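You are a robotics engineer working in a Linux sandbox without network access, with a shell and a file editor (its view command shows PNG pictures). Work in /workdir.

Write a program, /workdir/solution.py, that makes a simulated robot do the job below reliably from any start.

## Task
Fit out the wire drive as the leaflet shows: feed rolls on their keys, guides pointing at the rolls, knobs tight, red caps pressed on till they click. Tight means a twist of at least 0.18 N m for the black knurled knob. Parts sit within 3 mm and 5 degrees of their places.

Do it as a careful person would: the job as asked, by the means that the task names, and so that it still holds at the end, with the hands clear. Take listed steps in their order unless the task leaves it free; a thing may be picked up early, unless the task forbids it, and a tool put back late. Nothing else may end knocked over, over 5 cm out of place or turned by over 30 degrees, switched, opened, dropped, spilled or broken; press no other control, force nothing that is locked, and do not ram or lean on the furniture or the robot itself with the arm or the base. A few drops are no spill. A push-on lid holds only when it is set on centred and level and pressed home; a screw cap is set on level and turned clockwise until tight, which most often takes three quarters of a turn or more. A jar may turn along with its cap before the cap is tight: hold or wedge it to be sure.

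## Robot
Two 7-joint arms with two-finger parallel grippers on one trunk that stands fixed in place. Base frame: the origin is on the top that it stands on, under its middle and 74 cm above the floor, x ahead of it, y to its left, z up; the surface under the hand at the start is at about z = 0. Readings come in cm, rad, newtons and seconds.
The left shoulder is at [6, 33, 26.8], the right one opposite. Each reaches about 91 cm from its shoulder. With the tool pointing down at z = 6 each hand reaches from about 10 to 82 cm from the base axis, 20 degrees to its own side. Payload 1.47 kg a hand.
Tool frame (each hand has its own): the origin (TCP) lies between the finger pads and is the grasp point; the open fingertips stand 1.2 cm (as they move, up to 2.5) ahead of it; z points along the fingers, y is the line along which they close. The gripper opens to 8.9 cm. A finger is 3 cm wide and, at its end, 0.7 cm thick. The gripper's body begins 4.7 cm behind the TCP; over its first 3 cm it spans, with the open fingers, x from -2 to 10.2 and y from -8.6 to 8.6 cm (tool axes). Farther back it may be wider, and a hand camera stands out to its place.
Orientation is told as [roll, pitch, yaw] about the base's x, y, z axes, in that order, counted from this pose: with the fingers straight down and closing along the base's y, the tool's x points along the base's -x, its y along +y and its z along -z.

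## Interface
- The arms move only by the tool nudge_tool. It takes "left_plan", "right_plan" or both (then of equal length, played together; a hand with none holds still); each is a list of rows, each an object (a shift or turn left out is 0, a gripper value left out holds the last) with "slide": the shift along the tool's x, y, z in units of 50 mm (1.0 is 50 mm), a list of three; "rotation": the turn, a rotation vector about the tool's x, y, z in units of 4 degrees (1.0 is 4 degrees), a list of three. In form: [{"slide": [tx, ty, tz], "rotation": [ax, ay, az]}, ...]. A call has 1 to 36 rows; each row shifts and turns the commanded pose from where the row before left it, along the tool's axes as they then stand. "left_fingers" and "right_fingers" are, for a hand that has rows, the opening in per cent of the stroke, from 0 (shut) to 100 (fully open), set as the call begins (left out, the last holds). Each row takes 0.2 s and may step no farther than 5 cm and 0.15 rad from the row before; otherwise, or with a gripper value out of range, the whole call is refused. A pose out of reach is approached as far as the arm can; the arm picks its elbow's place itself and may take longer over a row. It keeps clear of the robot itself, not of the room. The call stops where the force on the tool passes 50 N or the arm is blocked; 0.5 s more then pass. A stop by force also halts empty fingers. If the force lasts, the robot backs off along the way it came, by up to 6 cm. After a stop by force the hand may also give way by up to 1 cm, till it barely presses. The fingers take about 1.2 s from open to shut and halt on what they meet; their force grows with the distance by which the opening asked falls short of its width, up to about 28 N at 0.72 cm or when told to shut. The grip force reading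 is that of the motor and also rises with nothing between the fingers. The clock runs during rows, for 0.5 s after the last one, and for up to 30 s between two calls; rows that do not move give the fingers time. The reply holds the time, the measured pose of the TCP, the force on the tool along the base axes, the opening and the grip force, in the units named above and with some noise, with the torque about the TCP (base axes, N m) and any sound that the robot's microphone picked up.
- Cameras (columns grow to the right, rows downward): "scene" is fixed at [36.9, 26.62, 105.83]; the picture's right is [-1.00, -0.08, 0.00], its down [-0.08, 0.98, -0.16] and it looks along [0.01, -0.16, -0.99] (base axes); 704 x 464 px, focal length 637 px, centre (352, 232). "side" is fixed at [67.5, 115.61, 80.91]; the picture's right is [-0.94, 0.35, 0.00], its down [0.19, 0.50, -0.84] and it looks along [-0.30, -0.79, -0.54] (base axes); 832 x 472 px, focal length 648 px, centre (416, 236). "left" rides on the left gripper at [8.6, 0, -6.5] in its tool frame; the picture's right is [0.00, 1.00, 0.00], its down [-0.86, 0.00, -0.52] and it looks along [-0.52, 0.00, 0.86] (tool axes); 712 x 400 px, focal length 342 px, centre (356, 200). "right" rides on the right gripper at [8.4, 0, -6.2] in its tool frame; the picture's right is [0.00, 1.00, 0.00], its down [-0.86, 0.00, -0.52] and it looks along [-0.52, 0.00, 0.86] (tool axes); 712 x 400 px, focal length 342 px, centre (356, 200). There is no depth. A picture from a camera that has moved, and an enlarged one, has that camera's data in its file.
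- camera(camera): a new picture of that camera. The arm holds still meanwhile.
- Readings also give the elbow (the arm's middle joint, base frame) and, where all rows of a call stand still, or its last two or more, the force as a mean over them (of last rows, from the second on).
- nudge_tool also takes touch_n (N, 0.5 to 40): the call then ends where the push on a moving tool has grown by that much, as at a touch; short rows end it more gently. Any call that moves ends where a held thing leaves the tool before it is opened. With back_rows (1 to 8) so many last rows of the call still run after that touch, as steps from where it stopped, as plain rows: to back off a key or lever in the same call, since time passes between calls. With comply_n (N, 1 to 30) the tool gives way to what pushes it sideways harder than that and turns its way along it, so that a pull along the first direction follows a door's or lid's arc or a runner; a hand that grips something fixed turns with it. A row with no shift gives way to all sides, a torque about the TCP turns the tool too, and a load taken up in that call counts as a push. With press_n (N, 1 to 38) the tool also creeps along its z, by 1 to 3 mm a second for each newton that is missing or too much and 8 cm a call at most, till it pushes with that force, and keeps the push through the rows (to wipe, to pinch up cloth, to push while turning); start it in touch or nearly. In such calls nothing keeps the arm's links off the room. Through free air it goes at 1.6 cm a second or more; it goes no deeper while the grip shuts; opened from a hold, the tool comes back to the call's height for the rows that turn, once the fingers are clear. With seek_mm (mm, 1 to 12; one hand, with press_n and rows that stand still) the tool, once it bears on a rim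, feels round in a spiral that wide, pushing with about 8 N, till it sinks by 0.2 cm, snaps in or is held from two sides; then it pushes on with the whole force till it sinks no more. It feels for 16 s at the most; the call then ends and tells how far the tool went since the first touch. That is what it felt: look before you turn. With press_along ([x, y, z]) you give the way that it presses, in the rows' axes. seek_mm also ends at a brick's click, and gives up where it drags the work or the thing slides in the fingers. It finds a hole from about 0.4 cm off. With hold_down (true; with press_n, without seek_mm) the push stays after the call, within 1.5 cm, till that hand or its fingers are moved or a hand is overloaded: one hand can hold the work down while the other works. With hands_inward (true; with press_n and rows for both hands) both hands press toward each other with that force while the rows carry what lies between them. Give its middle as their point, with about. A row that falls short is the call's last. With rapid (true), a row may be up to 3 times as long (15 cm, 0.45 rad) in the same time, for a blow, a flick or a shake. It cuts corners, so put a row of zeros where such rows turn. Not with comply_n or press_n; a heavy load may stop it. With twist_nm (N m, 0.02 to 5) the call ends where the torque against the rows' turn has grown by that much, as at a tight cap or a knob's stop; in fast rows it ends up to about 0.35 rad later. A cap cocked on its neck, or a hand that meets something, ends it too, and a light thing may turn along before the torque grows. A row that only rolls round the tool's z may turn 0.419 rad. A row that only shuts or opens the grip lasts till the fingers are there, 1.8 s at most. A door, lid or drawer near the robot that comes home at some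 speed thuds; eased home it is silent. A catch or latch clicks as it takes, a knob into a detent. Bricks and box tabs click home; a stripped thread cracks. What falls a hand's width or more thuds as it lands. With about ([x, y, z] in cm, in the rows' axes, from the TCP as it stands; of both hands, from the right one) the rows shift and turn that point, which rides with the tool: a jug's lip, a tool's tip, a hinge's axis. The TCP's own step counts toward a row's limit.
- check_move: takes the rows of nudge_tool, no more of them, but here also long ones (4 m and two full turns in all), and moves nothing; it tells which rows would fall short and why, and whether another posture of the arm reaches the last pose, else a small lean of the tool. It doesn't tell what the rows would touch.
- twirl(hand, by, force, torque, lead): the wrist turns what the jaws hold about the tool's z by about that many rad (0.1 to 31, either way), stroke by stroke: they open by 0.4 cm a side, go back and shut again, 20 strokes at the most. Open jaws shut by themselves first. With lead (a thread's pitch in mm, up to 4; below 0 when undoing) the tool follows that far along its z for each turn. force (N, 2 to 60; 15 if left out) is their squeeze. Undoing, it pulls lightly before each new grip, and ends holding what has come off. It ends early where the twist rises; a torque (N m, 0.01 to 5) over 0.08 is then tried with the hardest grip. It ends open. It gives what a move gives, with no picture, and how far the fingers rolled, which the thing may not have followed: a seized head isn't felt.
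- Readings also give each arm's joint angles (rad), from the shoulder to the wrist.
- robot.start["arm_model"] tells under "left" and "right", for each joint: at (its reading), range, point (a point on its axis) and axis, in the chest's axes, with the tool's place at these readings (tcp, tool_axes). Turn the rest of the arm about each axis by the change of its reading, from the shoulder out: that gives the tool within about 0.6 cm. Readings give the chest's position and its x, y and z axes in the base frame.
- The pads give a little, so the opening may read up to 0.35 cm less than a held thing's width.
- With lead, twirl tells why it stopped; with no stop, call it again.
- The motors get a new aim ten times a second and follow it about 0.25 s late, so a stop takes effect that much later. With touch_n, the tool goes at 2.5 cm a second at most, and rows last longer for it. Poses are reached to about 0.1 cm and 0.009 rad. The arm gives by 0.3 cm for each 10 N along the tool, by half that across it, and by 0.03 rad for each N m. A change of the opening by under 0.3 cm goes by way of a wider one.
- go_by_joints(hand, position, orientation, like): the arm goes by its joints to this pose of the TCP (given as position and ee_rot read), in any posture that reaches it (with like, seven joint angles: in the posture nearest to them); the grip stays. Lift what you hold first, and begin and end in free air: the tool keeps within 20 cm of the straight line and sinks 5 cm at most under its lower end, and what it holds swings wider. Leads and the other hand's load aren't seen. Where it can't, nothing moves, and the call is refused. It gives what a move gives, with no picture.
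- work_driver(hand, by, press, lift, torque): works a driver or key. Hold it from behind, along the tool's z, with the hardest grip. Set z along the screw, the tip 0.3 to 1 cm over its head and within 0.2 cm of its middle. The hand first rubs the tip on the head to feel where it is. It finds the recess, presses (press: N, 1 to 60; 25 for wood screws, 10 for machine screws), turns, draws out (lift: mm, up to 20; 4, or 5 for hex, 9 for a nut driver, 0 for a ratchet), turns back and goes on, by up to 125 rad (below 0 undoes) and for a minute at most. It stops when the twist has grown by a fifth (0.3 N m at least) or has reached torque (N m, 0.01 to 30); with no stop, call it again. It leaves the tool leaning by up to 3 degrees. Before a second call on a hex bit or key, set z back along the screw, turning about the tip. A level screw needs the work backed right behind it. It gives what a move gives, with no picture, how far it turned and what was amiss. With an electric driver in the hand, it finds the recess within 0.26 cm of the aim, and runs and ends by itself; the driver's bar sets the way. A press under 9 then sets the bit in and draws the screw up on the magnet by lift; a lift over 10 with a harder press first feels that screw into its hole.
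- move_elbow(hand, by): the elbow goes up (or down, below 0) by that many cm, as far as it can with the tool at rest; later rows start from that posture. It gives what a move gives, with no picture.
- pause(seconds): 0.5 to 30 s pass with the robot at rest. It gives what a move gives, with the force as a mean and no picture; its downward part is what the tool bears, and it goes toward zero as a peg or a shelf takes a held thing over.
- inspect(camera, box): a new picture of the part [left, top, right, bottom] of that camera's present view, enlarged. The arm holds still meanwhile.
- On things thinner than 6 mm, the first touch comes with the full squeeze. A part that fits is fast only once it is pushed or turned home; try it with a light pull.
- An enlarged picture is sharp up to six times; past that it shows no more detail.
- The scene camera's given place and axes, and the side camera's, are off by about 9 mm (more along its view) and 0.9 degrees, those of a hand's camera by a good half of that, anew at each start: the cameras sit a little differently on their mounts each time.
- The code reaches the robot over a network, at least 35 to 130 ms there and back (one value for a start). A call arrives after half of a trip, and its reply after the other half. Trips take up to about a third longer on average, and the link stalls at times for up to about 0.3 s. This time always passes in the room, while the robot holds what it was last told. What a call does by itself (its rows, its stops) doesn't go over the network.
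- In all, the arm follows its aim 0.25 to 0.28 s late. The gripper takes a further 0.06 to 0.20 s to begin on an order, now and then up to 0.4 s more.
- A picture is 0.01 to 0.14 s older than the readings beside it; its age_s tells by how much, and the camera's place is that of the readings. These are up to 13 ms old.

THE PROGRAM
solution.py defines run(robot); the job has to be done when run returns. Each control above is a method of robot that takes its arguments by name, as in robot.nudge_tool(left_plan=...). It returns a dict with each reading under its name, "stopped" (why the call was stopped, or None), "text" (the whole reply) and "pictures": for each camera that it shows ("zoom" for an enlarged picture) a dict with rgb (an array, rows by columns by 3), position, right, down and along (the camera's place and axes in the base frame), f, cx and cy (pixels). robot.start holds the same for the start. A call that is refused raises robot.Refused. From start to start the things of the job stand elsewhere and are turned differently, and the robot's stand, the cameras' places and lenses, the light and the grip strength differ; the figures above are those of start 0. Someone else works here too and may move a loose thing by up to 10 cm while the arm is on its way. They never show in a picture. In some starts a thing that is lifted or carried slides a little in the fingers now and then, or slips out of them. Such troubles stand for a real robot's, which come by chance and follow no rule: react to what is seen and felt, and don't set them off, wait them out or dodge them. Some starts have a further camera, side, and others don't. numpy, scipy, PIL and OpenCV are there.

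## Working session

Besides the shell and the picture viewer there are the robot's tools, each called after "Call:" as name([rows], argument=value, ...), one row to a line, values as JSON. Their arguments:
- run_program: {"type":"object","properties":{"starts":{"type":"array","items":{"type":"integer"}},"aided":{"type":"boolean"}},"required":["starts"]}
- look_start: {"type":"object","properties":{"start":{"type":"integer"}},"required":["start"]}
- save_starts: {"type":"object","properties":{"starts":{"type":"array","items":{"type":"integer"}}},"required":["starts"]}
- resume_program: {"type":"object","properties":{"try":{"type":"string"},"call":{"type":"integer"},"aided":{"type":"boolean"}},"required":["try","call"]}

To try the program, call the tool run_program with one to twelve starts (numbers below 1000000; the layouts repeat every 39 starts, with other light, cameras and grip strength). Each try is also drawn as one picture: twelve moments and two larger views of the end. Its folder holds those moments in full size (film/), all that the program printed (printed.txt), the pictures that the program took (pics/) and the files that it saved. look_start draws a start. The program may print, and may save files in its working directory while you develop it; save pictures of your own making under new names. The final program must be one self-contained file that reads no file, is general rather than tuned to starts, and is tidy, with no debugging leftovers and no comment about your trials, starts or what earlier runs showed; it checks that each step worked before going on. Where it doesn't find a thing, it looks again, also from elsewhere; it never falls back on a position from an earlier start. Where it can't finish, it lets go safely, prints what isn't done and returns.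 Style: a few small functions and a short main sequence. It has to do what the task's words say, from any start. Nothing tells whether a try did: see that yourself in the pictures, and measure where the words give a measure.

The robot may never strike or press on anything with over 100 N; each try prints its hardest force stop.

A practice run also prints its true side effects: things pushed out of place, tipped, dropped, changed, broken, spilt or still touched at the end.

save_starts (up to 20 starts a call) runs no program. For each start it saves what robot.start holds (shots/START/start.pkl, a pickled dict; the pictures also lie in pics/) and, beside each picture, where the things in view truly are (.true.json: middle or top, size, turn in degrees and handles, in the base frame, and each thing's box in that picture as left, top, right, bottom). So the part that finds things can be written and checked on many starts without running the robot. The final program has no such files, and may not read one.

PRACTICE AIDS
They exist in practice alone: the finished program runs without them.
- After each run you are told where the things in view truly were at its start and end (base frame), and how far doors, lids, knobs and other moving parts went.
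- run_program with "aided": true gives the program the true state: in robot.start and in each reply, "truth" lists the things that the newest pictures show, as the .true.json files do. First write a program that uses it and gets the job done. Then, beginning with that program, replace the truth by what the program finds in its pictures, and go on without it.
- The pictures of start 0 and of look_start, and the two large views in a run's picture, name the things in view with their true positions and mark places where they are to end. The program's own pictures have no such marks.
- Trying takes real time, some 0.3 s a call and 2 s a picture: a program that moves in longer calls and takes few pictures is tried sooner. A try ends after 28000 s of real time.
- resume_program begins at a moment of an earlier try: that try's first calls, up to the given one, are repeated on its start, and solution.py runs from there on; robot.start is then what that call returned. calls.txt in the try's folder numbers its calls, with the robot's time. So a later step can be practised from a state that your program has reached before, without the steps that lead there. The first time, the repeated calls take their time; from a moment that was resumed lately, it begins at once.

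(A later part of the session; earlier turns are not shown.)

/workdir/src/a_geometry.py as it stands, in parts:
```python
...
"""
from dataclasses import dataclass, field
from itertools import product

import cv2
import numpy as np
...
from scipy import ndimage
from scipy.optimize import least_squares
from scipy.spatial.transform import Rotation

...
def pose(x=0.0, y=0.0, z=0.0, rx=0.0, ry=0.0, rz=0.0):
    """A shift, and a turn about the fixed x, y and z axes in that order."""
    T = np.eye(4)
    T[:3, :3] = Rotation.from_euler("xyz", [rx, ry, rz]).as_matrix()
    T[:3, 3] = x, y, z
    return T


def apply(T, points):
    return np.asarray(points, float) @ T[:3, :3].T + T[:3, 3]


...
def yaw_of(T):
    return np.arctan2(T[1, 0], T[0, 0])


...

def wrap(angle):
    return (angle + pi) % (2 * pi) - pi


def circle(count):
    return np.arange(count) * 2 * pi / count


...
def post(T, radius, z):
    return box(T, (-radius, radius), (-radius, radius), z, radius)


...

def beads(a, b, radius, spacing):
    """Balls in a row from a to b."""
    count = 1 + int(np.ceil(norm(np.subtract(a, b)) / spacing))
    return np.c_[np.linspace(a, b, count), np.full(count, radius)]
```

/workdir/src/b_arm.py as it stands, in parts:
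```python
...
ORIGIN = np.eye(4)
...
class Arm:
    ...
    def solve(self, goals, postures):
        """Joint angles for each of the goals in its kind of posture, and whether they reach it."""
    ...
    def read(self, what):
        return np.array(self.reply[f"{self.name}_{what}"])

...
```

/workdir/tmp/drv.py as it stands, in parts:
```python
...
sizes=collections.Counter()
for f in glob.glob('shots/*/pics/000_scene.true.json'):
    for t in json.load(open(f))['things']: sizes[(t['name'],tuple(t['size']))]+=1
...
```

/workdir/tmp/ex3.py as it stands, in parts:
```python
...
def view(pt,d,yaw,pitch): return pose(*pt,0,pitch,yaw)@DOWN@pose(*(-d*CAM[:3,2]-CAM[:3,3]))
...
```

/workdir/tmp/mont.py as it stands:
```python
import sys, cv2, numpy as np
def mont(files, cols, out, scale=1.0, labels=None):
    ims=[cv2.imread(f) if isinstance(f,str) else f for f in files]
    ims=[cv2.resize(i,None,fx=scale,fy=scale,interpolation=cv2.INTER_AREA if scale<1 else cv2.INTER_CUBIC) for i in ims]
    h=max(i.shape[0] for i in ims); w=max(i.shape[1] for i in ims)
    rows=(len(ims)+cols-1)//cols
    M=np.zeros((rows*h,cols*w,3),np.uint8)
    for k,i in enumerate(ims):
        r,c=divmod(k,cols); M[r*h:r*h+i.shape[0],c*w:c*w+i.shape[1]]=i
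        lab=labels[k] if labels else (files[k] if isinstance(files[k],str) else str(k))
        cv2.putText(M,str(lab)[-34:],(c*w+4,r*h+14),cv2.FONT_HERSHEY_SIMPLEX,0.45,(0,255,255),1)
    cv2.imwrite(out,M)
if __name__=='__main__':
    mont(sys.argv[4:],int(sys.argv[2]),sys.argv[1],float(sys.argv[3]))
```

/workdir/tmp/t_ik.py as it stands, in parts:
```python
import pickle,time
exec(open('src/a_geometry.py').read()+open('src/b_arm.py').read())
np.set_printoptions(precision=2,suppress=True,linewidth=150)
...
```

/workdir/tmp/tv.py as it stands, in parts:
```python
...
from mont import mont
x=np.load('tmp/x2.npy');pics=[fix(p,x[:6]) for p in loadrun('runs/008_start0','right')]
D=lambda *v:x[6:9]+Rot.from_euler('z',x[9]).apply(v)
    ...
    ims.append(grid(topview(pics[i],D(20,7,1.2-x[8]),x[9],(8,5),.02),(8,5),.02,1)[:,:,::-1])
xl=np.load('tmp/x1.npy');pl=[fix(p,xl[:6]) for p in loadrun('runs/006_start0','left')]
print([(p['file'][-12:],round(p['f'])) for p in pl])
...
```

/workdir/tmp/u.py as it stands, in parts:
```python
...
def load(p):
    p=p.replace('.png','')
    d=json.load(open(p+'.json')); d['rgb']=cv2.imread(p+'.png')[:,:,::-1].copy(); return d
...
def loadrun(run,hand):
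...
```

View /workdir/tmp/m1.png

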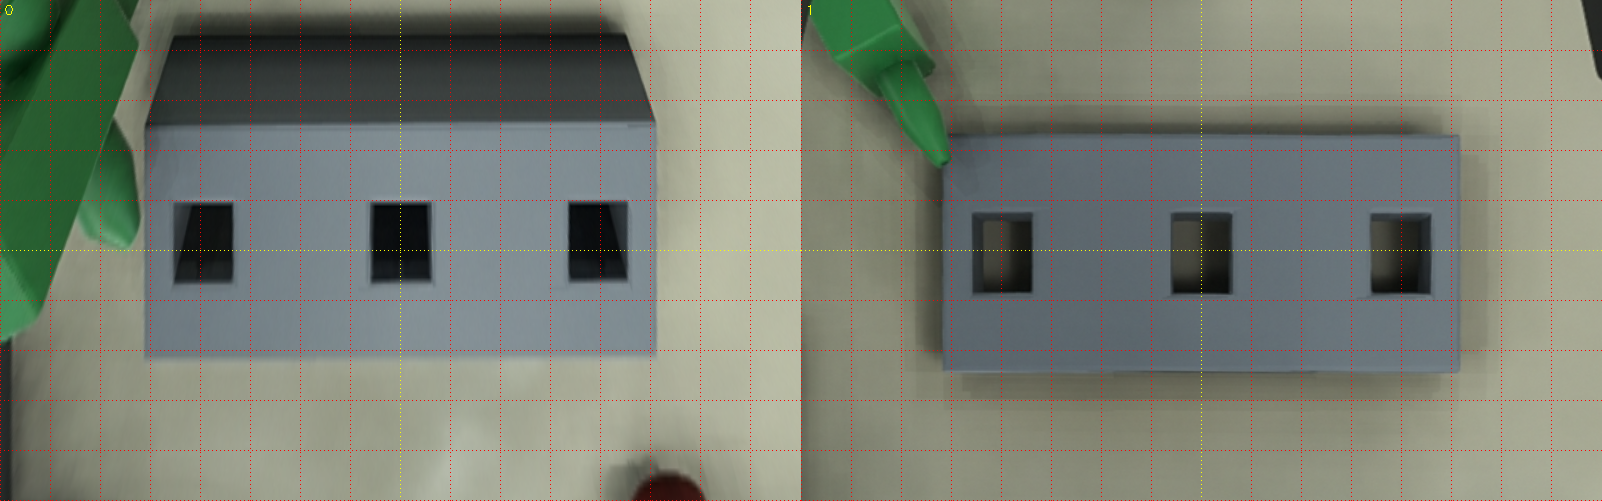

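View /workdir/tmp/m2.png

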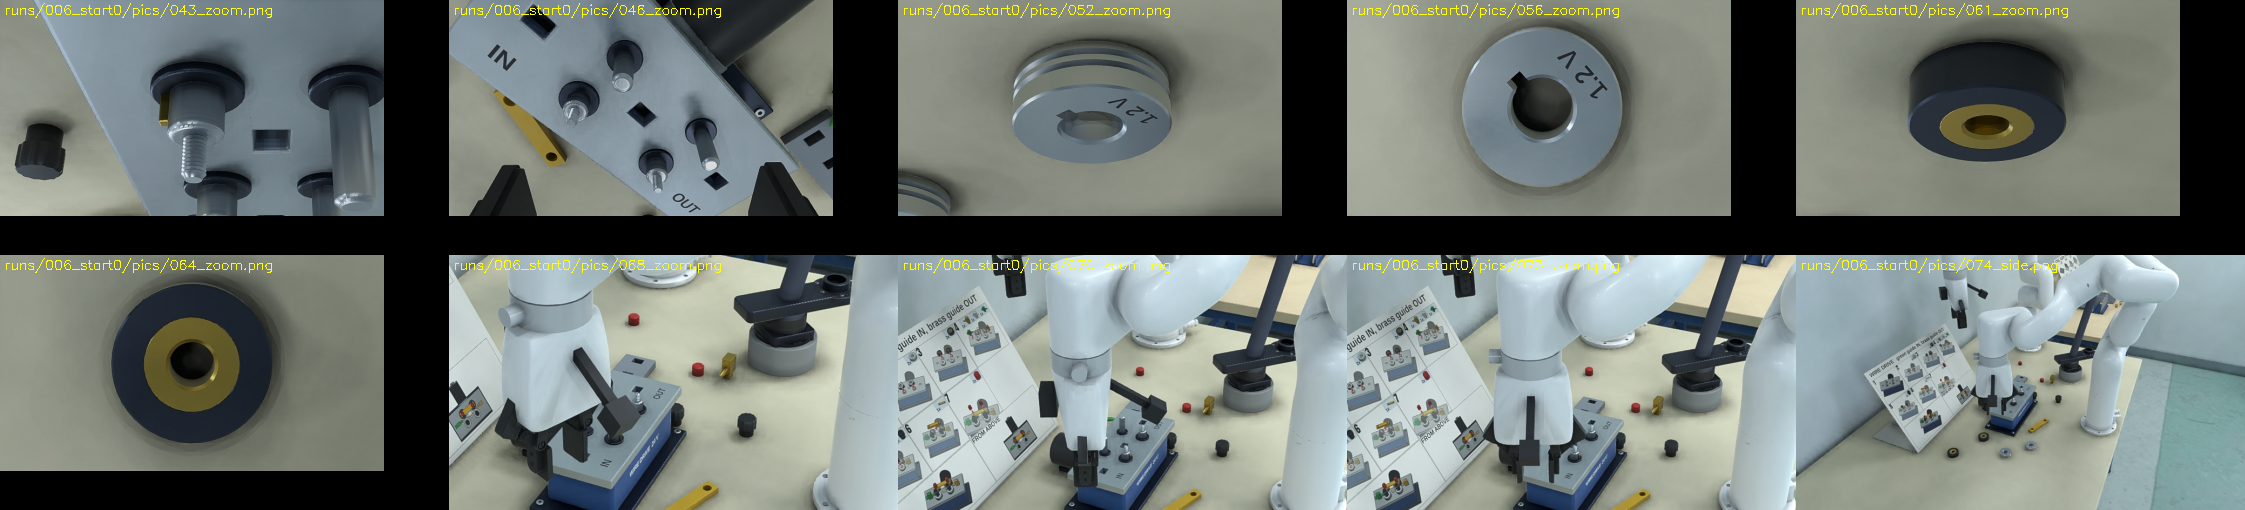

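```bash
cd /workdir; cat > tmp/tones.py <<'E'
import sys; sys.path.insert(0,'tmp')
from u import *
import collections
S=collections.defaultdict(list);tabs=[]
for f in sorted(glob.glob('shots/*/pics/000_*.true.json')):
    im=cv2.imread(f.replace('.true.json','.png'))[:,:,::-1].astype(np.float32)
    L=np.log(im+8)
    for t in json.load(open(f))['things']:
        if t['name']=='leaflet' or 'box' not in t: continue
        l,tp,r,b=t['box']
        if l<12 or tp<12 or r>im.shape[1]-12 or b>im.shape[0]-12: continue
        big=L[tp-12:b+12,l-12:r+12].reshape(-1,3)
        y=big[:,2]-(big[:,0]+big[:,1])/2
        tab=np.median(big,0);tabs.append([tab[0]-tab[1],tab[2]-tab[1],tab[1]])
        px=L[tp:b,l:r].reshape(-1,3)-tab
        S[t['name']].append(np.c_[px[:,0]-px[:,1],px[:,2]-px[:,1],px[:,1]])
print(np.percentile(tabs,[1,5,25,50,75,95,99],axis=0).round(2))
ims=[]
for k,v in S.items():
    v=np.vstack(v)
    col=[]
    for i,j,ri,rj in((0,1,(-1,1.4),(-1.6,.8)),(2,1,(-2.4,1.2),(-1.6,.8))):
        H=np.histogram2d(v[:,j],v[:,i],120,[rj,ri])[0][::-1]
        H=cv2.resize(cv2.applyColorMap((np.log1p(H)/np.log1p(H.max())*255).astype(np.uint8),cv2.COLORMAP_INFERNO),None,fx=2,fy=2,interpolation=0)
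        for g in np.arange(-2.5,1.5,.5):
            u=int((g-ri[0])/(ri[1]-ri[0])*240);w=int((rj[1]-g)/(rj[1]-rj[0])*240)
            if 0<=u<240:H[::3,u]=(0,255,0) if g==0 else 150
            if 0<=w<240:H[w,::3]=(0,255,0) if g==0 else 150
        col.append(H)
    ims.append(np.hstack(col))
from mont import mont
mont(ims,4,'tmp/m1.png',labels=list(S))
E
python3 tmp/tones.py; python3 - <<'E'
import pickle,json,glob,numpy as np
from scipy.spatial.transform import Rotation as R
d=pickle.load(open('/workdir/tmp/drives.pkl','rb'));P=[]
for s,(pos,yaw) in d.items():
    for t in json.load(open(f'/workdir/shots/{s}/pics/000_scene.true.json'))['things']:
        if t['name']!='leaflet':P.append(R.from_euler('z',-yaw).apply(t['centre']-pos)[:2])
print(np.percentile(P,[0,1,5,25,50,75,95,99,100],axis=0).round())
for s in d:
    st=pickle.load(open(f'/workdir/shots/{s}/start.pkl','rb'));print(s,st['left_position'][2],st['right_position'][2],end=' | ')
E
```

```text
[[-0.17 -0.2   4.34]
 [-0.11 -0.16  4.55]
 [-0.07 -0.12  4.75]
 [-0.04 -0.09  4.89]
 [-0.01 -0.07  5.  ]
 [ 0.03  0.01  5.16]
 [ 0.05  0.07  5.25]]
[[-38. -25.]
 [-34. -23.]
 [-28. -19.]
 [-15.  -9.]
 [ 10.   0.]
 [ 19.   8.]
 [ 29.  15.]
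 [ 34.  20.]
 [ 36.  21.]]
0 33.98 32.95 | 1 29.52 39.56 | 2 39.56 33.56 | 3 31.29 36.71 | 4 30.6 34.9 | 5 33.73 36.24 | 6 39.38 32.39 | 7 35.78 30.09 | 8 31.1 32.29 | 9 34.78 32.5 | 10 36.85 32.34 | 11 37.47 38.11 | 12 38.74 32.37 | 13 31.3 31.24 | 14 34.81 32.2 | 15 29.6 34.55 | 16 28.74 39.0 | 17 36.34 33.89 | 18 39.2 34.28 | 19 38.18 34.61 | 20 36.93 30.94 | 21 34.13 29.62 | 22 30.84 37.72 | 23 37.14 31.99 | 24 37.96 38.7 | 25 38.03 39.34 | 26 36.39 38.78 | 27 39.15 38.4 | 28 38.84 31.04 | 29 35.44 39.39 | 30 28.72 31.43 | 31 33.5 37.02 | 32 33.72 39.24 | 33 39.56 29.97 | 34 38.89 32.46 | 36 37.51 35.74 | 37 31.01 34.15 | 38 34.61 36.96 | 
```

View /workdir/tmp/m1.png

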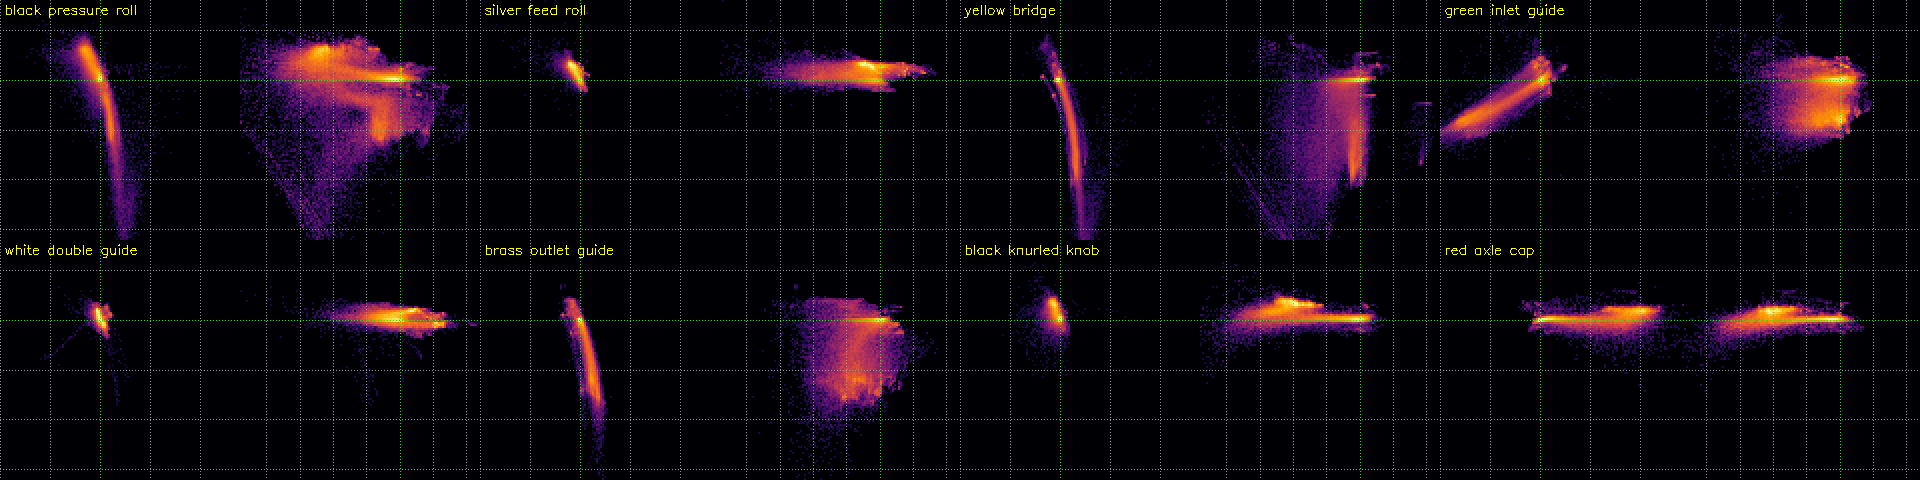

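```bash
cd /workdir; python3 - <<'E'
s=open('src/a_geometry.py').read()
s=s.replace('''from dataclasses import dataclass, field
from itertools import product
''','''from dataclasses import dataclass
from functools import cached_property
from itertools import product
''').replace('''from scipy.optimize import least_squares
''','')
s=s.replace('''def wrap(angle):''','''def unit(vectors):
    return vectors / (norm(vectors, axis=-1, keepdims=True) + 1e-12)


def grid(*ranges):
    return np.array(list(product(*ranges)), float)


def span(half, step):
    return np.arange(-round(half / step), round(half / step) + 1) * step


def wrap(angle):''')
s=s.replace('''def beads(a, b''','''def hidden(solids, eye, points):
    """Which of the points lie in or behind a solid, seen from the eye."""
    behind = np.zeros(points.shape[:-1], bool)
    for T, half, rounding in solids:
        start, half = apply(T, eye), half - [0.15 * rounding, 0.15 * rounding, 0]
        way = apply(T, points) - start + 1e-9
        a, b = (-half - start) / way, (half - start) / way
        behind |= np.maximum(np.minimum(a, b).max(-1), 0) < np.minimum(np.maximum(a, b).min(-1), 1)
    return behind


def beads(a, b''')
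open('src/a_geometry.py','w').write(s)
E
cat > src/d_shapes.py <<'E'
# ---------------------------------------------------------------- shapes

RED, GREEN, YELLOW, DARK, GREY, TABLE = range(6)


def lathe(profile, T=ORIGIN, count=24):
    """Rings about the z axis, one for each (radius, height) of the profile."""
    radius, z = np.array(profile, float).T[:, :, None]
    radius, angle = radius / np.cos(pi / count), circle(count) + pi / count
    return apply(T, np.stack([radius * np.cos(angle), radius * np.sin(angle), z + 0 * angle], -1))


def brick(x, y, z, T=ORIGIN):
    return apply(T, lathe([(0, z[0]), (1, z[0]), (1, z[1]), (0, z[1])], count=4) * [x, y, 1])


def hole(x, y, T, count=24):
    """The rim of a hole that goes down from T, with these half widths."""
    return apply(T, lathe([(1.01, 0.002), (1, 0.002), (1, -0.1)], count=count) * [x, y, 1])


class Shape:
    """Surfaces given as rings and their tones, with points along their edges and on their faces."""

    def __init__(self, *surfaces, spacing=0.25):
        quads, tones, edges = [], [], []
        for rings, tone in surfaces:
            after = np.roll(rings, -1, 1)
            face = len(quads) + np.arange(rings[1:, :, 0].size).reshape(len(rings) - 1, -1)
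            quads += list(np.stack([rings[:-1], after[:-1], after[1:], rings[1:]], 2).reshape(-1, 4, 3))
            tones += list(np.repeat(np.broadcast_to(tone, len(face)), face.shape[1]))
            for a, b, one, other in ((rings[1:-1], after[1:-1], face[:-1], face[1:]),
                                     (rings[:-1], rings[1:], np.roll(face, 1, 1), face)):
                edges += zip(a.reshape(-1, 3), b.reshape(-1, 3), one.ravel(), other.ravel())
        self.quads, tones = np.array(quads), np.array(tones)
        areas = np.cross(self.quads[:, 2] - self.quads[:, 0], self.quads[:, 3] - self.quads[:, 1])
        self.normals, areas = unit(areas), norm(areas, axis=1)
        self.inward = np.cross(self.normals[:, None], np.roll(self.quads, -1, 1) - self.quads)
        rows = [(a + (b - a) * (i + 0.5) / count, unit(b - a), (one, other)) for a, b, one, other in edges
                for count in [int(norm(b - a) / spacing + 0.8)] for i in range(count)]
        self.points, self.tangents, self.sides = (np.array(column) for column in zip(*rows))
        one, other = self.sides.T
        self.sharp = ((self.normals[one] * self.normals[other]).sum(1) < 0.75) | (tones[one] != tones[other])
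        chance = np.random.default_rng(0)
        self.faces = chance.choice(len(areas), 200, p=areas / areas.sum())
        self.spots = np.einsum("nk,nki->ni", chance.dirichlet([2] * 4, 200), self.quads[self.faces])
        self.tones = tones[self.faces]

    def seen(self, T, eye, blockers=()):
        """Which edge points and which face points the eye sees when the shape stands at T."""
        own_eye = apply(inv(T), eye)
        height = ((own_eye - self.quads[:, 0]) * self.normals).sum(1)
        front = height > 0
        one, other = front[self.sides].T
        seen = np.r_[(one != other) | (one & self.sharp), front[self.faces]]
        points = np.vstack([self.points, self.spots])[seen]
        rays = own_eye - points
        share = 1 - height[front] / (rays @ self.normals[front].T + 1e-12)
        i, k = np.nonzero((share * norm(rays, axis=1)[:, None] > 0.03) & (share < 1))
        hits, k = points[i] + share[i, k, None] * rays[i], np.flatnonzero(front)[k]
        inside = (np.einsum("nki,nki->nk", hits[:, None] - self.quads[k], self.inward[k]) >= -1e-9).all(1)
        seen[seen] = ~(np.isin(np.arange(len(points)), i[inside]) | hidden(blockers, eye, apply(T, points)))
        return seen[:len(self.points)], seen[len(self.points):]


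E
cat > src/e_vision.py <<'E'
# ---------------------------------------------------------------- pictures

class View:
    """A picture in logarithmic colours, with its camera's pose and lens and the colour of the table in it."""

    def __init__(self, shade, T, f, centre, table=None):
        self.shade, self.T, self.f, self.centre, self.table = shade, T, f, centre, table
        self.eye, self.size = T[:3, 3], np.array(shade.shape[1::-1])

    @staticmethod
    def of(picture, correction=ORIGIN):
        T = np.eye(4)
        T[:3, :3] = Rotation.from_matrix(np.transpose([picture[k] for k in ("right", "down", "along")])).as_matrix()
        T[:3, 3] = picture["position"]
        return View(np.log(np.float32(picture["rgb"]) + 8), T @ correction, picture["f"],
                    np.array([picture["cx"], picture["cy"]]) - 0.5)

    def project(self, points):
        q = (points - self.eye) @ self.T[:3, :3]
        return q[..., :2] / np.maximum(q[..., 2:], 0.1) * self.f + self.centre

    def onto(self, pixels, z):
        """Where the rays through the pixels meet the level z."""
        rays = (pixels - self.centre) / self.f @ self.T[:3, :2].T + self.T[:3, 2]
        return self.eye + rays * (z - self.eye[2]) / np.minimum(rays[..., 2:], -1e-3)

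    def scale(self, point):
        """Pixels for each cm at the point."""
        return self.f / max((point - self.eye) @ self.T[:3, 2], 1)

    def shows(self, points):
        pixels = self.project(points)
        return ((pixels > 3) & (pixels < self.size - 4)).all(-1)

    def at(self, pixels):
        return cv2.remap(self.shade, np.float32(pixels), None, cv2.INTER_LINEAR, borderMode=cv2.BORDER_REPLICATE)

    def patch(self, point, half, scale):
        """The part of the picture round the point, at so many pixels for each cm."""
        zoom, size = scale / self.scale(point), int(2 * half * scale)
        shift = size / 2 - zoom * self.project(point)
        shade = cv2.GaussianBlur(self.shade, (0, 0), 0.4 / zoom) if zoom < 0.8 else self.shade
        shade = cv2.warpAffine(shade, np.c_[zoom * np.eye(2), shift], (size, size), borderMode=cv2.BORDER_REPLICATE)
        return View(shade, self.T, self.f * zoom, self.centre * zoom + shift, self.table)

    @cached_property
    def tones(self):
        """How far each pixel is red, green, yellow, dark, grey or like the table."""
        r, g, b = np.moveaxis(cv2.GaussianBlur(self.shade, (0, 0), 1) - np.float32(self.table), -1, 0)
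        red, green, yellow, dark, blue = np.clip([(r - g - 0.3 - 0.4 * np.maximum(g - b, 0)) / 0.2, (g - r - 0.28) / 0.2,
                                                  (g - b - 0.15) / 0.2, (-np.maximum(r, g) - 0.5) / 0.3,
                                                  (b - r - 0.04) / 0.07], 0, 1)
        plain = 1 - np.maximum.reduce([red, green, yellow])
        return np.array([red, green, yellow * np.clip((r - g + 0.1) / 0.1, 0, 1) * (1 - red), dark * plain,
                         blue * plain * (1 - dark), (1 - blue) * plain * (1 - dark)])

    @cached_property
    def edges(self):
        """How near each pixel is to an edge, for eight directions."""
        smooth = cv2.GaussianBlur(self.shade, (0, 0), 0.7)
        du, dv = cv2.Sobel(smooth, -1, 1, 0) / 8, cv2.Sobel(smooth, -1, 0, 1) / 8
        total, layers = norm(np.hypot(du, dv), axis=-1) + 1e-6, []
        for angle in circle(8) / 2:
            across = norm(du * np.float32(np.cos(angle)) + dv * np.float32(np.sin(angle)), axis=-1)
            layers.append(cv2.GaussianBlur(across / (across + 0.04) * (across / total) ** 4, (0, 0), 0.8))
        return np.array(layers)


def outline(view, shape, T, edges):
    """The chosen edge points of the shape at T, and the directions across these edges in the picture."""
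    points = apply(T, shape.points[edges])
    along = unit(view.project(points + 0.01 * shape.tangents[edges] @ T[:3, :3].T) - view.project(points))
    return points, along[:, ::-1] * [1, -1]


def match(view, shape, poses, shifts, blockers=(), tone_weight=0.0):
    """Try each pose at each shift; the best one and its score."""
    def score(layers, which, points):
        u, v = np.moveaxis(np.clip(view.project(points + shifts[:, None]) + 0.5, 0, view.size - 1).astype(int), -1, 0)
        return layers[which, v, u].sum(1) / (len(points) + 2)

    best = poses[0], 0.0
    for T in poses:
        edges, faces = shape.seen(T, view.eye, blockers)
        points, across = outline(view, shape, T, edges)
        directions = np.round(np.arctan2(across[:, 1], across[:, 0]) * 8 / pi).astype(int) % 8
        scores = (1 - tone_weight) * score(view.edges, directions, points)
        if tone_weight:
            scores += tone_weight * score(view.tones, shape.tones[faces], apply(T, shape.spots[faces]))
        if scores.max() > best[1]:
            best = pose(*shifts[scores.argmax()]) @ T, scores.max()
    return best


def settle(errors, spread, tolerance):
    """The values, each within about its spread of zero, that bring most of the errors within the tolerance."""
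    x = np.zeros(len(spread))
    for _ in range(4):
        e = errors(x * spread)
        J = np.transpose([errors((x + 1e-4 * step) * spread) - e for step in np.eye(len(x))]) / 1e-4
        weighted = J.T * 40 / len(e) / (tolerance ** 2 + e ** 2)
        x -= np.linalg.solve(weighted @ J + np.eye(len(x)), weighted @ e + x)
    return x * spread


@dataclass
class Fit:
    """A shape's pose, the share of its edges that the picture bears out, and where it shows them."""
    pose: np.ndarray
    support: float = 0.0
    points: np.ndarray = None
    pixels: np.ndarray = None
    across: np.ndarray = None

    def errors(self, view, T):
        """How far the edges of the shape at T lie from those in the picture, in cm."""
        return ((view.project(apply(T, self.points)) - self.pixels) * self.across).sum(1) / view.scale(self.pose[:3, 3])


def refine(view, shape, start, spread, blockers=(), axes=ORIGIN, reaches=(0.25, 0.15, 0.08, 0.06)):
    """Draw the shape's edges onto the picture's, moving it by about spread (x, y, z, rx, ry, rz in the axes)."""
    frame = axes.copy()
    frame[:3, 3] = apply(start, shape.spots.mean(0))
    scale, fit = view.scale(frame[:3, 3]), Fit(start)

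    def moved(x):
        return frame @ pose(*x) @ inv(frame) @ start

    for reach in reaches:
        edges = shape.seen(fit.pose, view.eye, blockers)[0] & view.shows(apply(fit.pose, shape.points))
        if edges.sum() < 12:
            return Fit(start)
        points, across = outline(view, shape, fit.pose, edges)
        steps = span(max(reach * scale, 1.5) + 2, 0.5)
        lines = view.project(points)[:, None] + steps[:, None] * across[:, None]
        slope = 2 * norm(ndimage.gaussian_filter1d(view.at(lines), max(1.6, scale / 30), axis=1, order=1), axis=2)
        left, middle, right = slope[:, 2:-4], slope[:, 3:-3], slope[:, 4:-2]
        peaks = (middle > left) & (middle >= right) & (middle > 0.025 / max(1, scale / 40))
        k = (peaks * np.sqrt(middle) * np.exp(-(steps[3:-3] / steps[-3]) ** 2)).argmax(1)
        i = np.flatnonzero(peaks[np.arange(len(k)), k])
        if len(i) < 10:
            return Fit(start)
        a, b, c = left[i, k[i]], middle[i, k[i]], right[i, k[i]]
        pixels = lines[i, k[i] + 3] + (0.25 * (a - c) / (a - 2 * b + c))[:, None] * across[i]
        fit = Fit(fit.pose, 0, shape.points[edges][i], pixels, across[i])
        fit.pose = moved(settle(lambda x: fit.errors(view, moved(x)), np.array(spread), reach / 3))
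        fit.support = (np.abs(fit.errors(view, fit.pose)) < 0.04 + 0.5 / scale).sum() / edges.sum()
    return fit


E
cat > src/f_things.py <<'E'
# ---------------------------------------------------------------- the drive and its parts
# The drive's frame lies on its plate, with x from IN to OUT and y toward the motor.

PLATE = 7.8
SHAFTS = [pose(x, -1.9) for x in (-3.4, 3.4)]
AXLES = [pose(x, 1.9) for x in (-3.4, 3.4)]
SOCKETS = [pose(x) for x in (-7.8, 0, 7.8)]
DRIVE = Shape(*[(hole(0.75, 0.56, T, 4), DARK) for T in SOCKETS],
              *[(lathe([(1.18, 0), (1.18, 0.27), (0, 0.27)], T), DARK) for T in SHAFTS],
              *[(lathe([(0.98, 0), (0.98, 0.27), (0, 0.27)], T), DARK) for T in AXLES], spacing=0.18)
LEAFLET = Shape((brick(21, 0.1, (0.3, 9), pose(rx=-0.52)), GREY), (brick(21, 1, (0, 0.01), pose(y=-2)), TABLE), spacing=1)


def pins(drive):
    return ([post(drive @ T, 0.5, (0.3, 3.25)) for T in AXLES] + [post(drive @ T, 0.7, (0.3, 1.45)) for T in SHAFTS]
            + [post(drive @ T, 0.3, (1.45, 2.6)) for T in SHAFTS])


def roll(bore, tones, *holes):
    profile = [(bore, 0), (1.08, 0), (1.79, 0), (1.79, 1.19), (1.08, 1.19), (bore, 1.19), (bore, 0)]
    return Shape((lathe(profile), tones), *holes)


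def guide(tone, *profiles):
    """A block on its peg, with a nose or funnel ahead and behind."""
    ends = [(lathe(profile, pose(z=1.88, ry=side * pi / 2), 12), tone) for profile, side in zip(profiles, (1, -1))]
    return Shape((brick(0.7, 0.5, (0, 1)), tone), (brick(0.99, 0.69, (1.01, 3.59)), tone), *ends)


NOSE = [(0.4, 1), (0.4, 2.1), (0.16, 3), (0, 3)]
SHORT_NOSE = [(0.4, 1), (0.4, 1.3), (0.16, 2.2), (0, 2.2)]
FUNNEL = [(0.4, 1), (0.68, 2.2), (0, 2.2)]
SHAPES = dict(
    feed=roll(0.76, GREY, (hole(0.15, 0.2, pose(0.85, 0, 1.19), 4), DARK)),
    pressure=roll(0.56, [YELLOW, DARK, DARK, DARK, YELLOW, YELLOW]),
    green=guide(GREEN, NOSE, FUNNEL), white=guide(GREY, SHORT_NOSE, SHORT_NOSE), brass=guide(YELLOW, NOSE),
    knob=Shape((lathe([(0, 0), (0.98, 0), (0.98, 1.1), (1.25, 1.1), (1.25, 2.4), (1.13, 2.6), (0, 2.6)]), DARK)),
    bridge=Shape((brick(4.59, 0.89, (0, 1)), YELLOW), *[(hole(0.54, 0.54, pose(x, 0, 1)), DARK) for x in (-3.4, 3.4)]),
    cap=Shape((lathe([(0, 0), (0.9, 0), (0.9, 1.28), (0.7, 1.5), (0, 1.5)]), RED)))
E
cat > tmp/lib.py <<'E'
import sys,glob,os,time,json,pickle
sys.path.insert(0,'/workdir/tmp')
import u
from mont import mont
exec(compile(''.join(open(f).read() for f in sorted(glob.glob('/workdir/src/[a-y]_*.py'))),'solution','exec'))
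np.set_printoptions(precision=3,suppress=True,linewidth=170)
def rgb_of(view): return np.clip(np.exp(view.shade)-8,0,255).astype(np.uint8)[:,:,::-1].copy()
def draw(view,items,half=None,size=380,blockers=()):
    if half: view=view.patch(apply(items[0][1],items[0][0].spots.mean(0)),half,size/2/half)
    im=rgb_of(view)
    for shape,T in items:
        e,_=shape.seen(T,view.eye,blockers)
        for p in view.project(apply(T,shape.points[e])): cv2.circle(im,tuple(np.round(p*8).astype(int).tolist()),9,(255,0,255),-1,cv2.LINE_AA,3)
    return im
def six(T): return np.r_[T[:3,3],np.degrees(Rotation.from_matrix(T[:3,:3]).as_euler('xyz'))]
E
cat > tmp/t1.py <<'E'
from lib import *
for run,hand,idx in(('runs/006_start0','left',(0,1,3,5,6,7,9,11)),('runs/008_start0','right',(0,1,2,3))):
    pics=u.loadrun(run,hand);D=pose(33.8,15.6,7.8,rz=-2.32);fits=[];ims=[]
    for i in idx:
        v=View.of(pics[i]);t=time.time()
        T,s=match(v.patch(D[:3,3],13,5),DRIVE,[D@pose(rz=a) for a in span(.08,.04)],grid(span(2.5,.25),span(2.5,.25),span(1.6,.8)),pins(D))
        f=refine(v,DRIVE,T,(1,1,2,.05,.05,.1),pins(T),reaches=(.5,.3,.2,.1,.06,.05))
        print(i,round(s,2),six(f.pose),round(f.support,2),round(time.time()-t,2));fits.append((v,f));ims.append(draw(v,[(DRIVE,f.pose)],blockers=pins(f.pose)))
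    D=pose(*fits[0][1].pose[:2,3],7.8,rz=yaw_of(fits[0][1].pose))
    def err(x): return np.concatenate([f.errors(v,v.T@inv(pose(*x[:6]))@inv(v.T)@D@pose(*x[6:9],rz=x[9])) for v,f in fits])
    for sz in(0,1):
        x=settle(err,np.array([1,1,2,.03,.03,.03,2,2,sz,.1]),.05);print(x,six(D@pose(*x[6:9],rz=x[9])),np.median(abs(err(x))))
        np.save(f'tmp/c_{hand}{sz}.npy',x)
mont(ims,2,'tmp/m1.png')
E
cd /workdir && PYTHONPATH=tmp python3 tmp/t1.py
```

```text
Traceback (most recent call last):
  File "/workdir/tmp/t1.py", line 1, in <module>
    from lib import *
  File "/workdir/tmp/lib.py", line 3, in <module>
    import u
  File "/workdir/tmp/u.py", line 1, in <module>
    import json,cv2,numpy as np
ModuleNotFoundError: No module named 'cv2'
```

```bash
cd /workdir && python3 tmp/t1.py
```

```text
0 0.68 [  33.233   16.392    6.828    1.906   -0.312 -134.524] 0.98 0.58
1 0.69 [  32.988   16.658    6.783    0.272   -0.228 -134.515] 0.98 0.69
3 0.6 [  33.474   16.161    7.092    0.647   -0.563 -135.048] 0.84 0.63
5 0.66 [  33.356   16.275    6.926    1.811   -0.436 -134.697] 0.96 0.65
6 0.65 [  32.611   16.302    6.811    1.161   -0.754 -134.725] 0.92 0.63
7 0.56 [  32.95    16.661    6.737   -1.31     1.445 -134.482] 0.94 0.58
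9 0.56 [  32.431   16.125    7.094   -0.781   -1.059 -134.921] 0.81 0.49
11 0.67 [  32.58    16.622    6.81    -2.589    0.138 -134.55 ] 0.94 0.5
[-0.063  0.19  -1.008  0.001  0.003  0.01   0.001 -0.376  0.    -0.008] [  32.965   16.655    7.8      0.       0.    -134.996] 0.021558707675074985
[-0.098  0.225 -0.893  0.006  0.005  0.008 -0.006 -0.38  -0.113 -0.007] [  32.967   16.664    7.687    0.       0.    -134.906] 0.02259935459500663
0 0.69 [  33.323   16.265    6.165    1.459   -0.047 -135.173] 0.96 0.48
1 0.68 [  32.842   16.588    6.062    0.185   -0.159 -135.135] 0.97 0.49
2 0.61 [  33.698   17.146    6.441   -0.104    0.656 -135.219] 0.91 0.49
3 0.69 [  32.55    17.177    6.189   -1.916    0.177 -135.24 ] 0.94 0.46
[ 0.08   0.448 -1.695  0.007 -0.001  0.002  0.054 -0.593  0.    -0.001] [  32.867   16.648    7.8      0.       0.    -135.211] 0.01913402303845413
[ 0.001  0.425 -1.55   0.01   0.004 -0.004  0.06  -0.605 -0.159  0.006] [  32.854   16.652    7.641    0.       0.    -134.831] 0.014116775832100236
```

```bash
cd /workdir && cat > tmp/t2.py <<'E'
from lib import *
def model(sx,hx,hy,hz,r1,r2,h,t):
    return Shape(*[(hole(hx, hy, pose(x,0,hz), 4), DARK) for x in(-sx,0,sx)],
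              *[(lathe([(r1, 0), (r1, h-t),(r1-t,h), (0, h)] if t else [(r1,0),(r1,h),(0,h)], T), DARK) for T in SHAFTS],
              *[(lathe([(r2, 0), (r2, h-t),(r2-t,h), (0, h)] if t else [(r2,0),(r2,h),(0,h)], T), DARK) for T in AXLES], spacing=0.18)
M=model(7.8,.75,.56,-.08,1.19,.99,.27,0)
sets=[]
for run,hand,idx in(('runs/006_start0','left',(0,1,2,3,4,5,6,7,8,9,10,11)),('runs/008_start0','right',(0,1,2,3))):
    pics=u.loadrun(run,hand);c=np.load(f'tmp/c_{hand}0.npy');D=pose(32.965 if hand=='left' else 32.867,16.65,7.8,rz=np.radians(-135));fits=[]
    for i in idx:
        v=View.of(pics[i],pose(*c[:6]))
        f=refine(v,M,D,(.1,.1,.1,.005,.005,.005),pins(D),reaches=(.12,.08,.06,.05));fits.append((v,f))
    sets.append((D,fits,c))
def warp(P,m):
    P=P.copy();sock=abs(P[:,1])<.65;sock&=(abs(P[:,0])<1)|(abs(P[:,0])>6)
    cx=np.round(P[:,0]/7.8)*7.8
    Q=np.c_[cx*(1+m[0]/7.8)+(P[:,0]-cx)*(1+m[1]/.75),P[:,1]*(1+m[2]/.56),P[:,2]+m[3]]
    c=np.c_[np.sign(P[:,0])*3.4,np.sign(P[:,1])*1.9];d=unit(P[:,:2]-c);top=P[:,2]>.1
    R=np.c_[P[:,:2]+d*np.where(top,m[4],m[5])[:,None],P[:,2]+np.where(top,m[6],m[7])]
    return np.where(sock[:,None],Q,R)
def err(x):
    out=[]
    for k,(D,fits,c) in enumerate(sets):
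        y=x[10*k:10*k+10]
        for v,f in fits:
            g=Fit(f.pose,0,warp(f.points,x[20:]),f.pixels,f.across)
            out.append(g.errors(v,v.T@inv(pose(*y[:6]))@inv(v.T)@D@pose(*y[6:9],rz=y[9])))
    return np.concatenate(out)
for sz,ms in((0,0),(1,0),(0,1),(1,1)):
    x=settle(err,np.array([1,1,2,.03,.03,.03,2,2,sz,.1]*2+[ms]*7+[0]),.02)
    for k in(0,1): print(sets[k][2][:6]+x[10*k:10*k+6],six(sets[k][0]@pose(*x[10*k+6:10*k+9],rz=x[10*k+9])))
    print(x[20:],np.median(abs(err(x))))
ims=[draw(v,[(M,f.pose)],blockers=pins(f.pose)) for v,f in [sets[0][1][i] for i in (2,4,8,10)]]
mont(ims,2,'tmp/m1.png',1.3)
E
python3 tmp/t2.py
```

```text
[ 0.002  0.21  -0.992  0.003 -0.001  0.011] [  32.963   16.656    7.8      0.       0.    -135.092]
[ 0.073  0.427 -1.684  0.007 -0.001  0.004] [  32.869   16.646    7.8      0.       0.    -135.301]
[0. 0. 0. 0. 0. 0. 0. 0.] 0.018072559777976144
[-0.032  0.16  -0.95   0.002  0.001  0.009] [  32.962   16.659    7.761    0.       0.    -134.957]
[ 0.036  0.357 -1.626  0.005  0.001  0.001] [  32.863   16.649    7.729    0.       0.    -135.108]
[0. 0. 0. 0. 0. 0. 0. 0.] 0.0160410344355925
[-0.042  0.102 -0.962 -0.002  0.002  0.01 ] [  32.962   16.659    7.8      0.       0.    -134.967]
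[ 0.057  0.344 -1.67   0.003  0.     0.001] [  32.863   16.65     7.8      0.       0.    -135.123]
[ 0.001  0.001 -0.005  0.017  0.002 -0.007 -0.058  0.   ] 0.012034724627737147
[-0.041  0.108 -0.967 -0.001  0.002  0.01 ] [  32.962   16.659    7.799    0.       0.    -134.973]
[ 0.046  0.305 -1.64   0.002  0.001 -0.001] [  32.86    16.652    7.762    0.       0.    -135.061]
[ 0.001  0.001 -0.006  0.023  0.001 -0.008 -0.053  0.   ] 0.011754635583613234
```

View /workdir/tmp/m1.png

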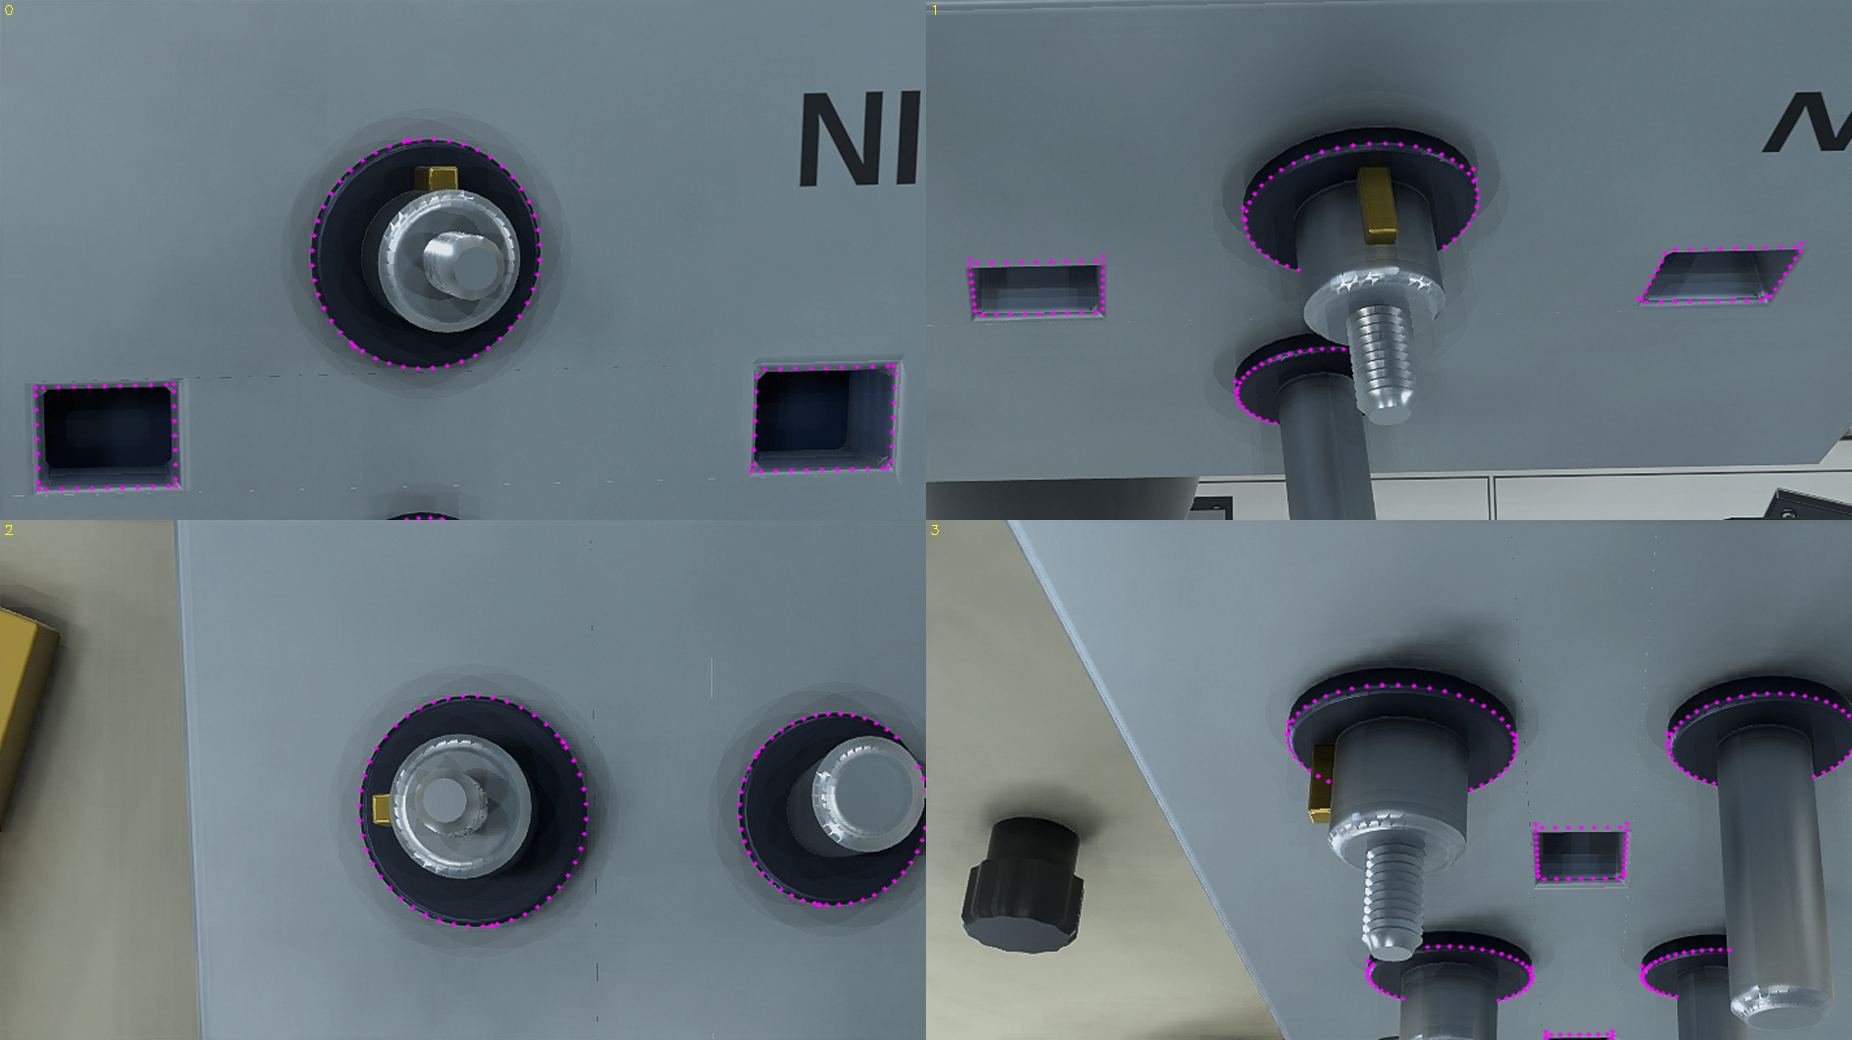

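```bash
cd /workdir && python3 - <<'E'
s=open('src/d_shapes.py').read()
s=s.replace("def __init__(self, *surfaces, spacing=0.25):","def __init__(self, *surfaces, spacing=0.25):")
open('src/d_shapes.py','w').write(s)
s=open('tmp/t2.py').read()
s=s.replace("[(r1, 0), (r1, h-t),(r1-t,h), (0, h)]","[(0,0),(r1, 0), (r1, h-t),(r1-t*.3,h-t*.3),(r1-t,h), (0, h)]").replace("[(r2, 0), (r2, h-t),(r2-t,h), (0, h)]","[(0,0),(r2, 0), (r2, h-t),(r2-t*.3,h-t*.3),(r2-t,h), (0, h)]").replace("M=model(7.8,.75,.56,-.08,1.19,.99,.27,0)","M=model(7.8,.75,.56,-.06,1.19,.99,.3,.07)")
s=s.replace("c=np.load(f'tmp/c_{hand}0.npy')","c=np.array([-.04,.1,-.96,-.002,.002,.01] if hand=='left' else [.05,.34,-1.67,.003,0,.001])")
s=s.replace("(.1,.1,.1,.005,.005,.005)","(.05,.05,.05,.002,.002,.005)").replace("reaches=(.12,.08,.06,.05)","reaches=(.08,.06,.05)")
open('tmp/t2.py','w').write(s)
E
python3 tmp/t2.py
```

```text
[-0.035  0.059 -0.958 -0.004  0.001  0.01 ] [  32.957   16.66     7.8      0.       0.    -134.992]
[ 0.047  0.277 -1.669  0.     0.001 -0.001] [  32.861   16.652    7.8      0.       0.    -135.091]
[0. 0. 0. 0. 0. 0. 0. 0.] 0.014584670435623006
[-0.035  0.06  -0.958 -0.004  0.001  0.01 ] [  32.957   16.66     7.801    0.       0.    -134.992]
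[ 0.043  0.263 -1.651  0.     0.001 -0.001] [  32.859   16.653    7.779    0.       0.    -135.078]
[0. 0. 0. 0. 0. 0. 0. 0.] 0.01458462977867943
[-0.043  0.058 -0.945 -0.004  0.002  0.009] [  32.958   16.659    7.8      0.       0.    -134.947]
[ 0.053  0.296 -1.654  0.002  0.001 -0.001] [  32.859   16.654    7.8      0.       0.    -135.096]
[-0.003 -0.    -0.007 -0.009  0.007 -0.01  -0.042  0.   ] 0.012681158096698019
[-0.039  0.07  -0.954 -0.003  0.001  0.009] [  32.959   16.659    7.821    0.       0.    -134.965]
[ 0.046  0.28  -1.638  0.001  0.001 -0.001] [  32.857   16.655    7.792    0.       0.    -135.051]
[-0.002 -0.    -0.007 -0.022  0.007 -0.007 -0.055  0.   ] 0.01226563107126148
```

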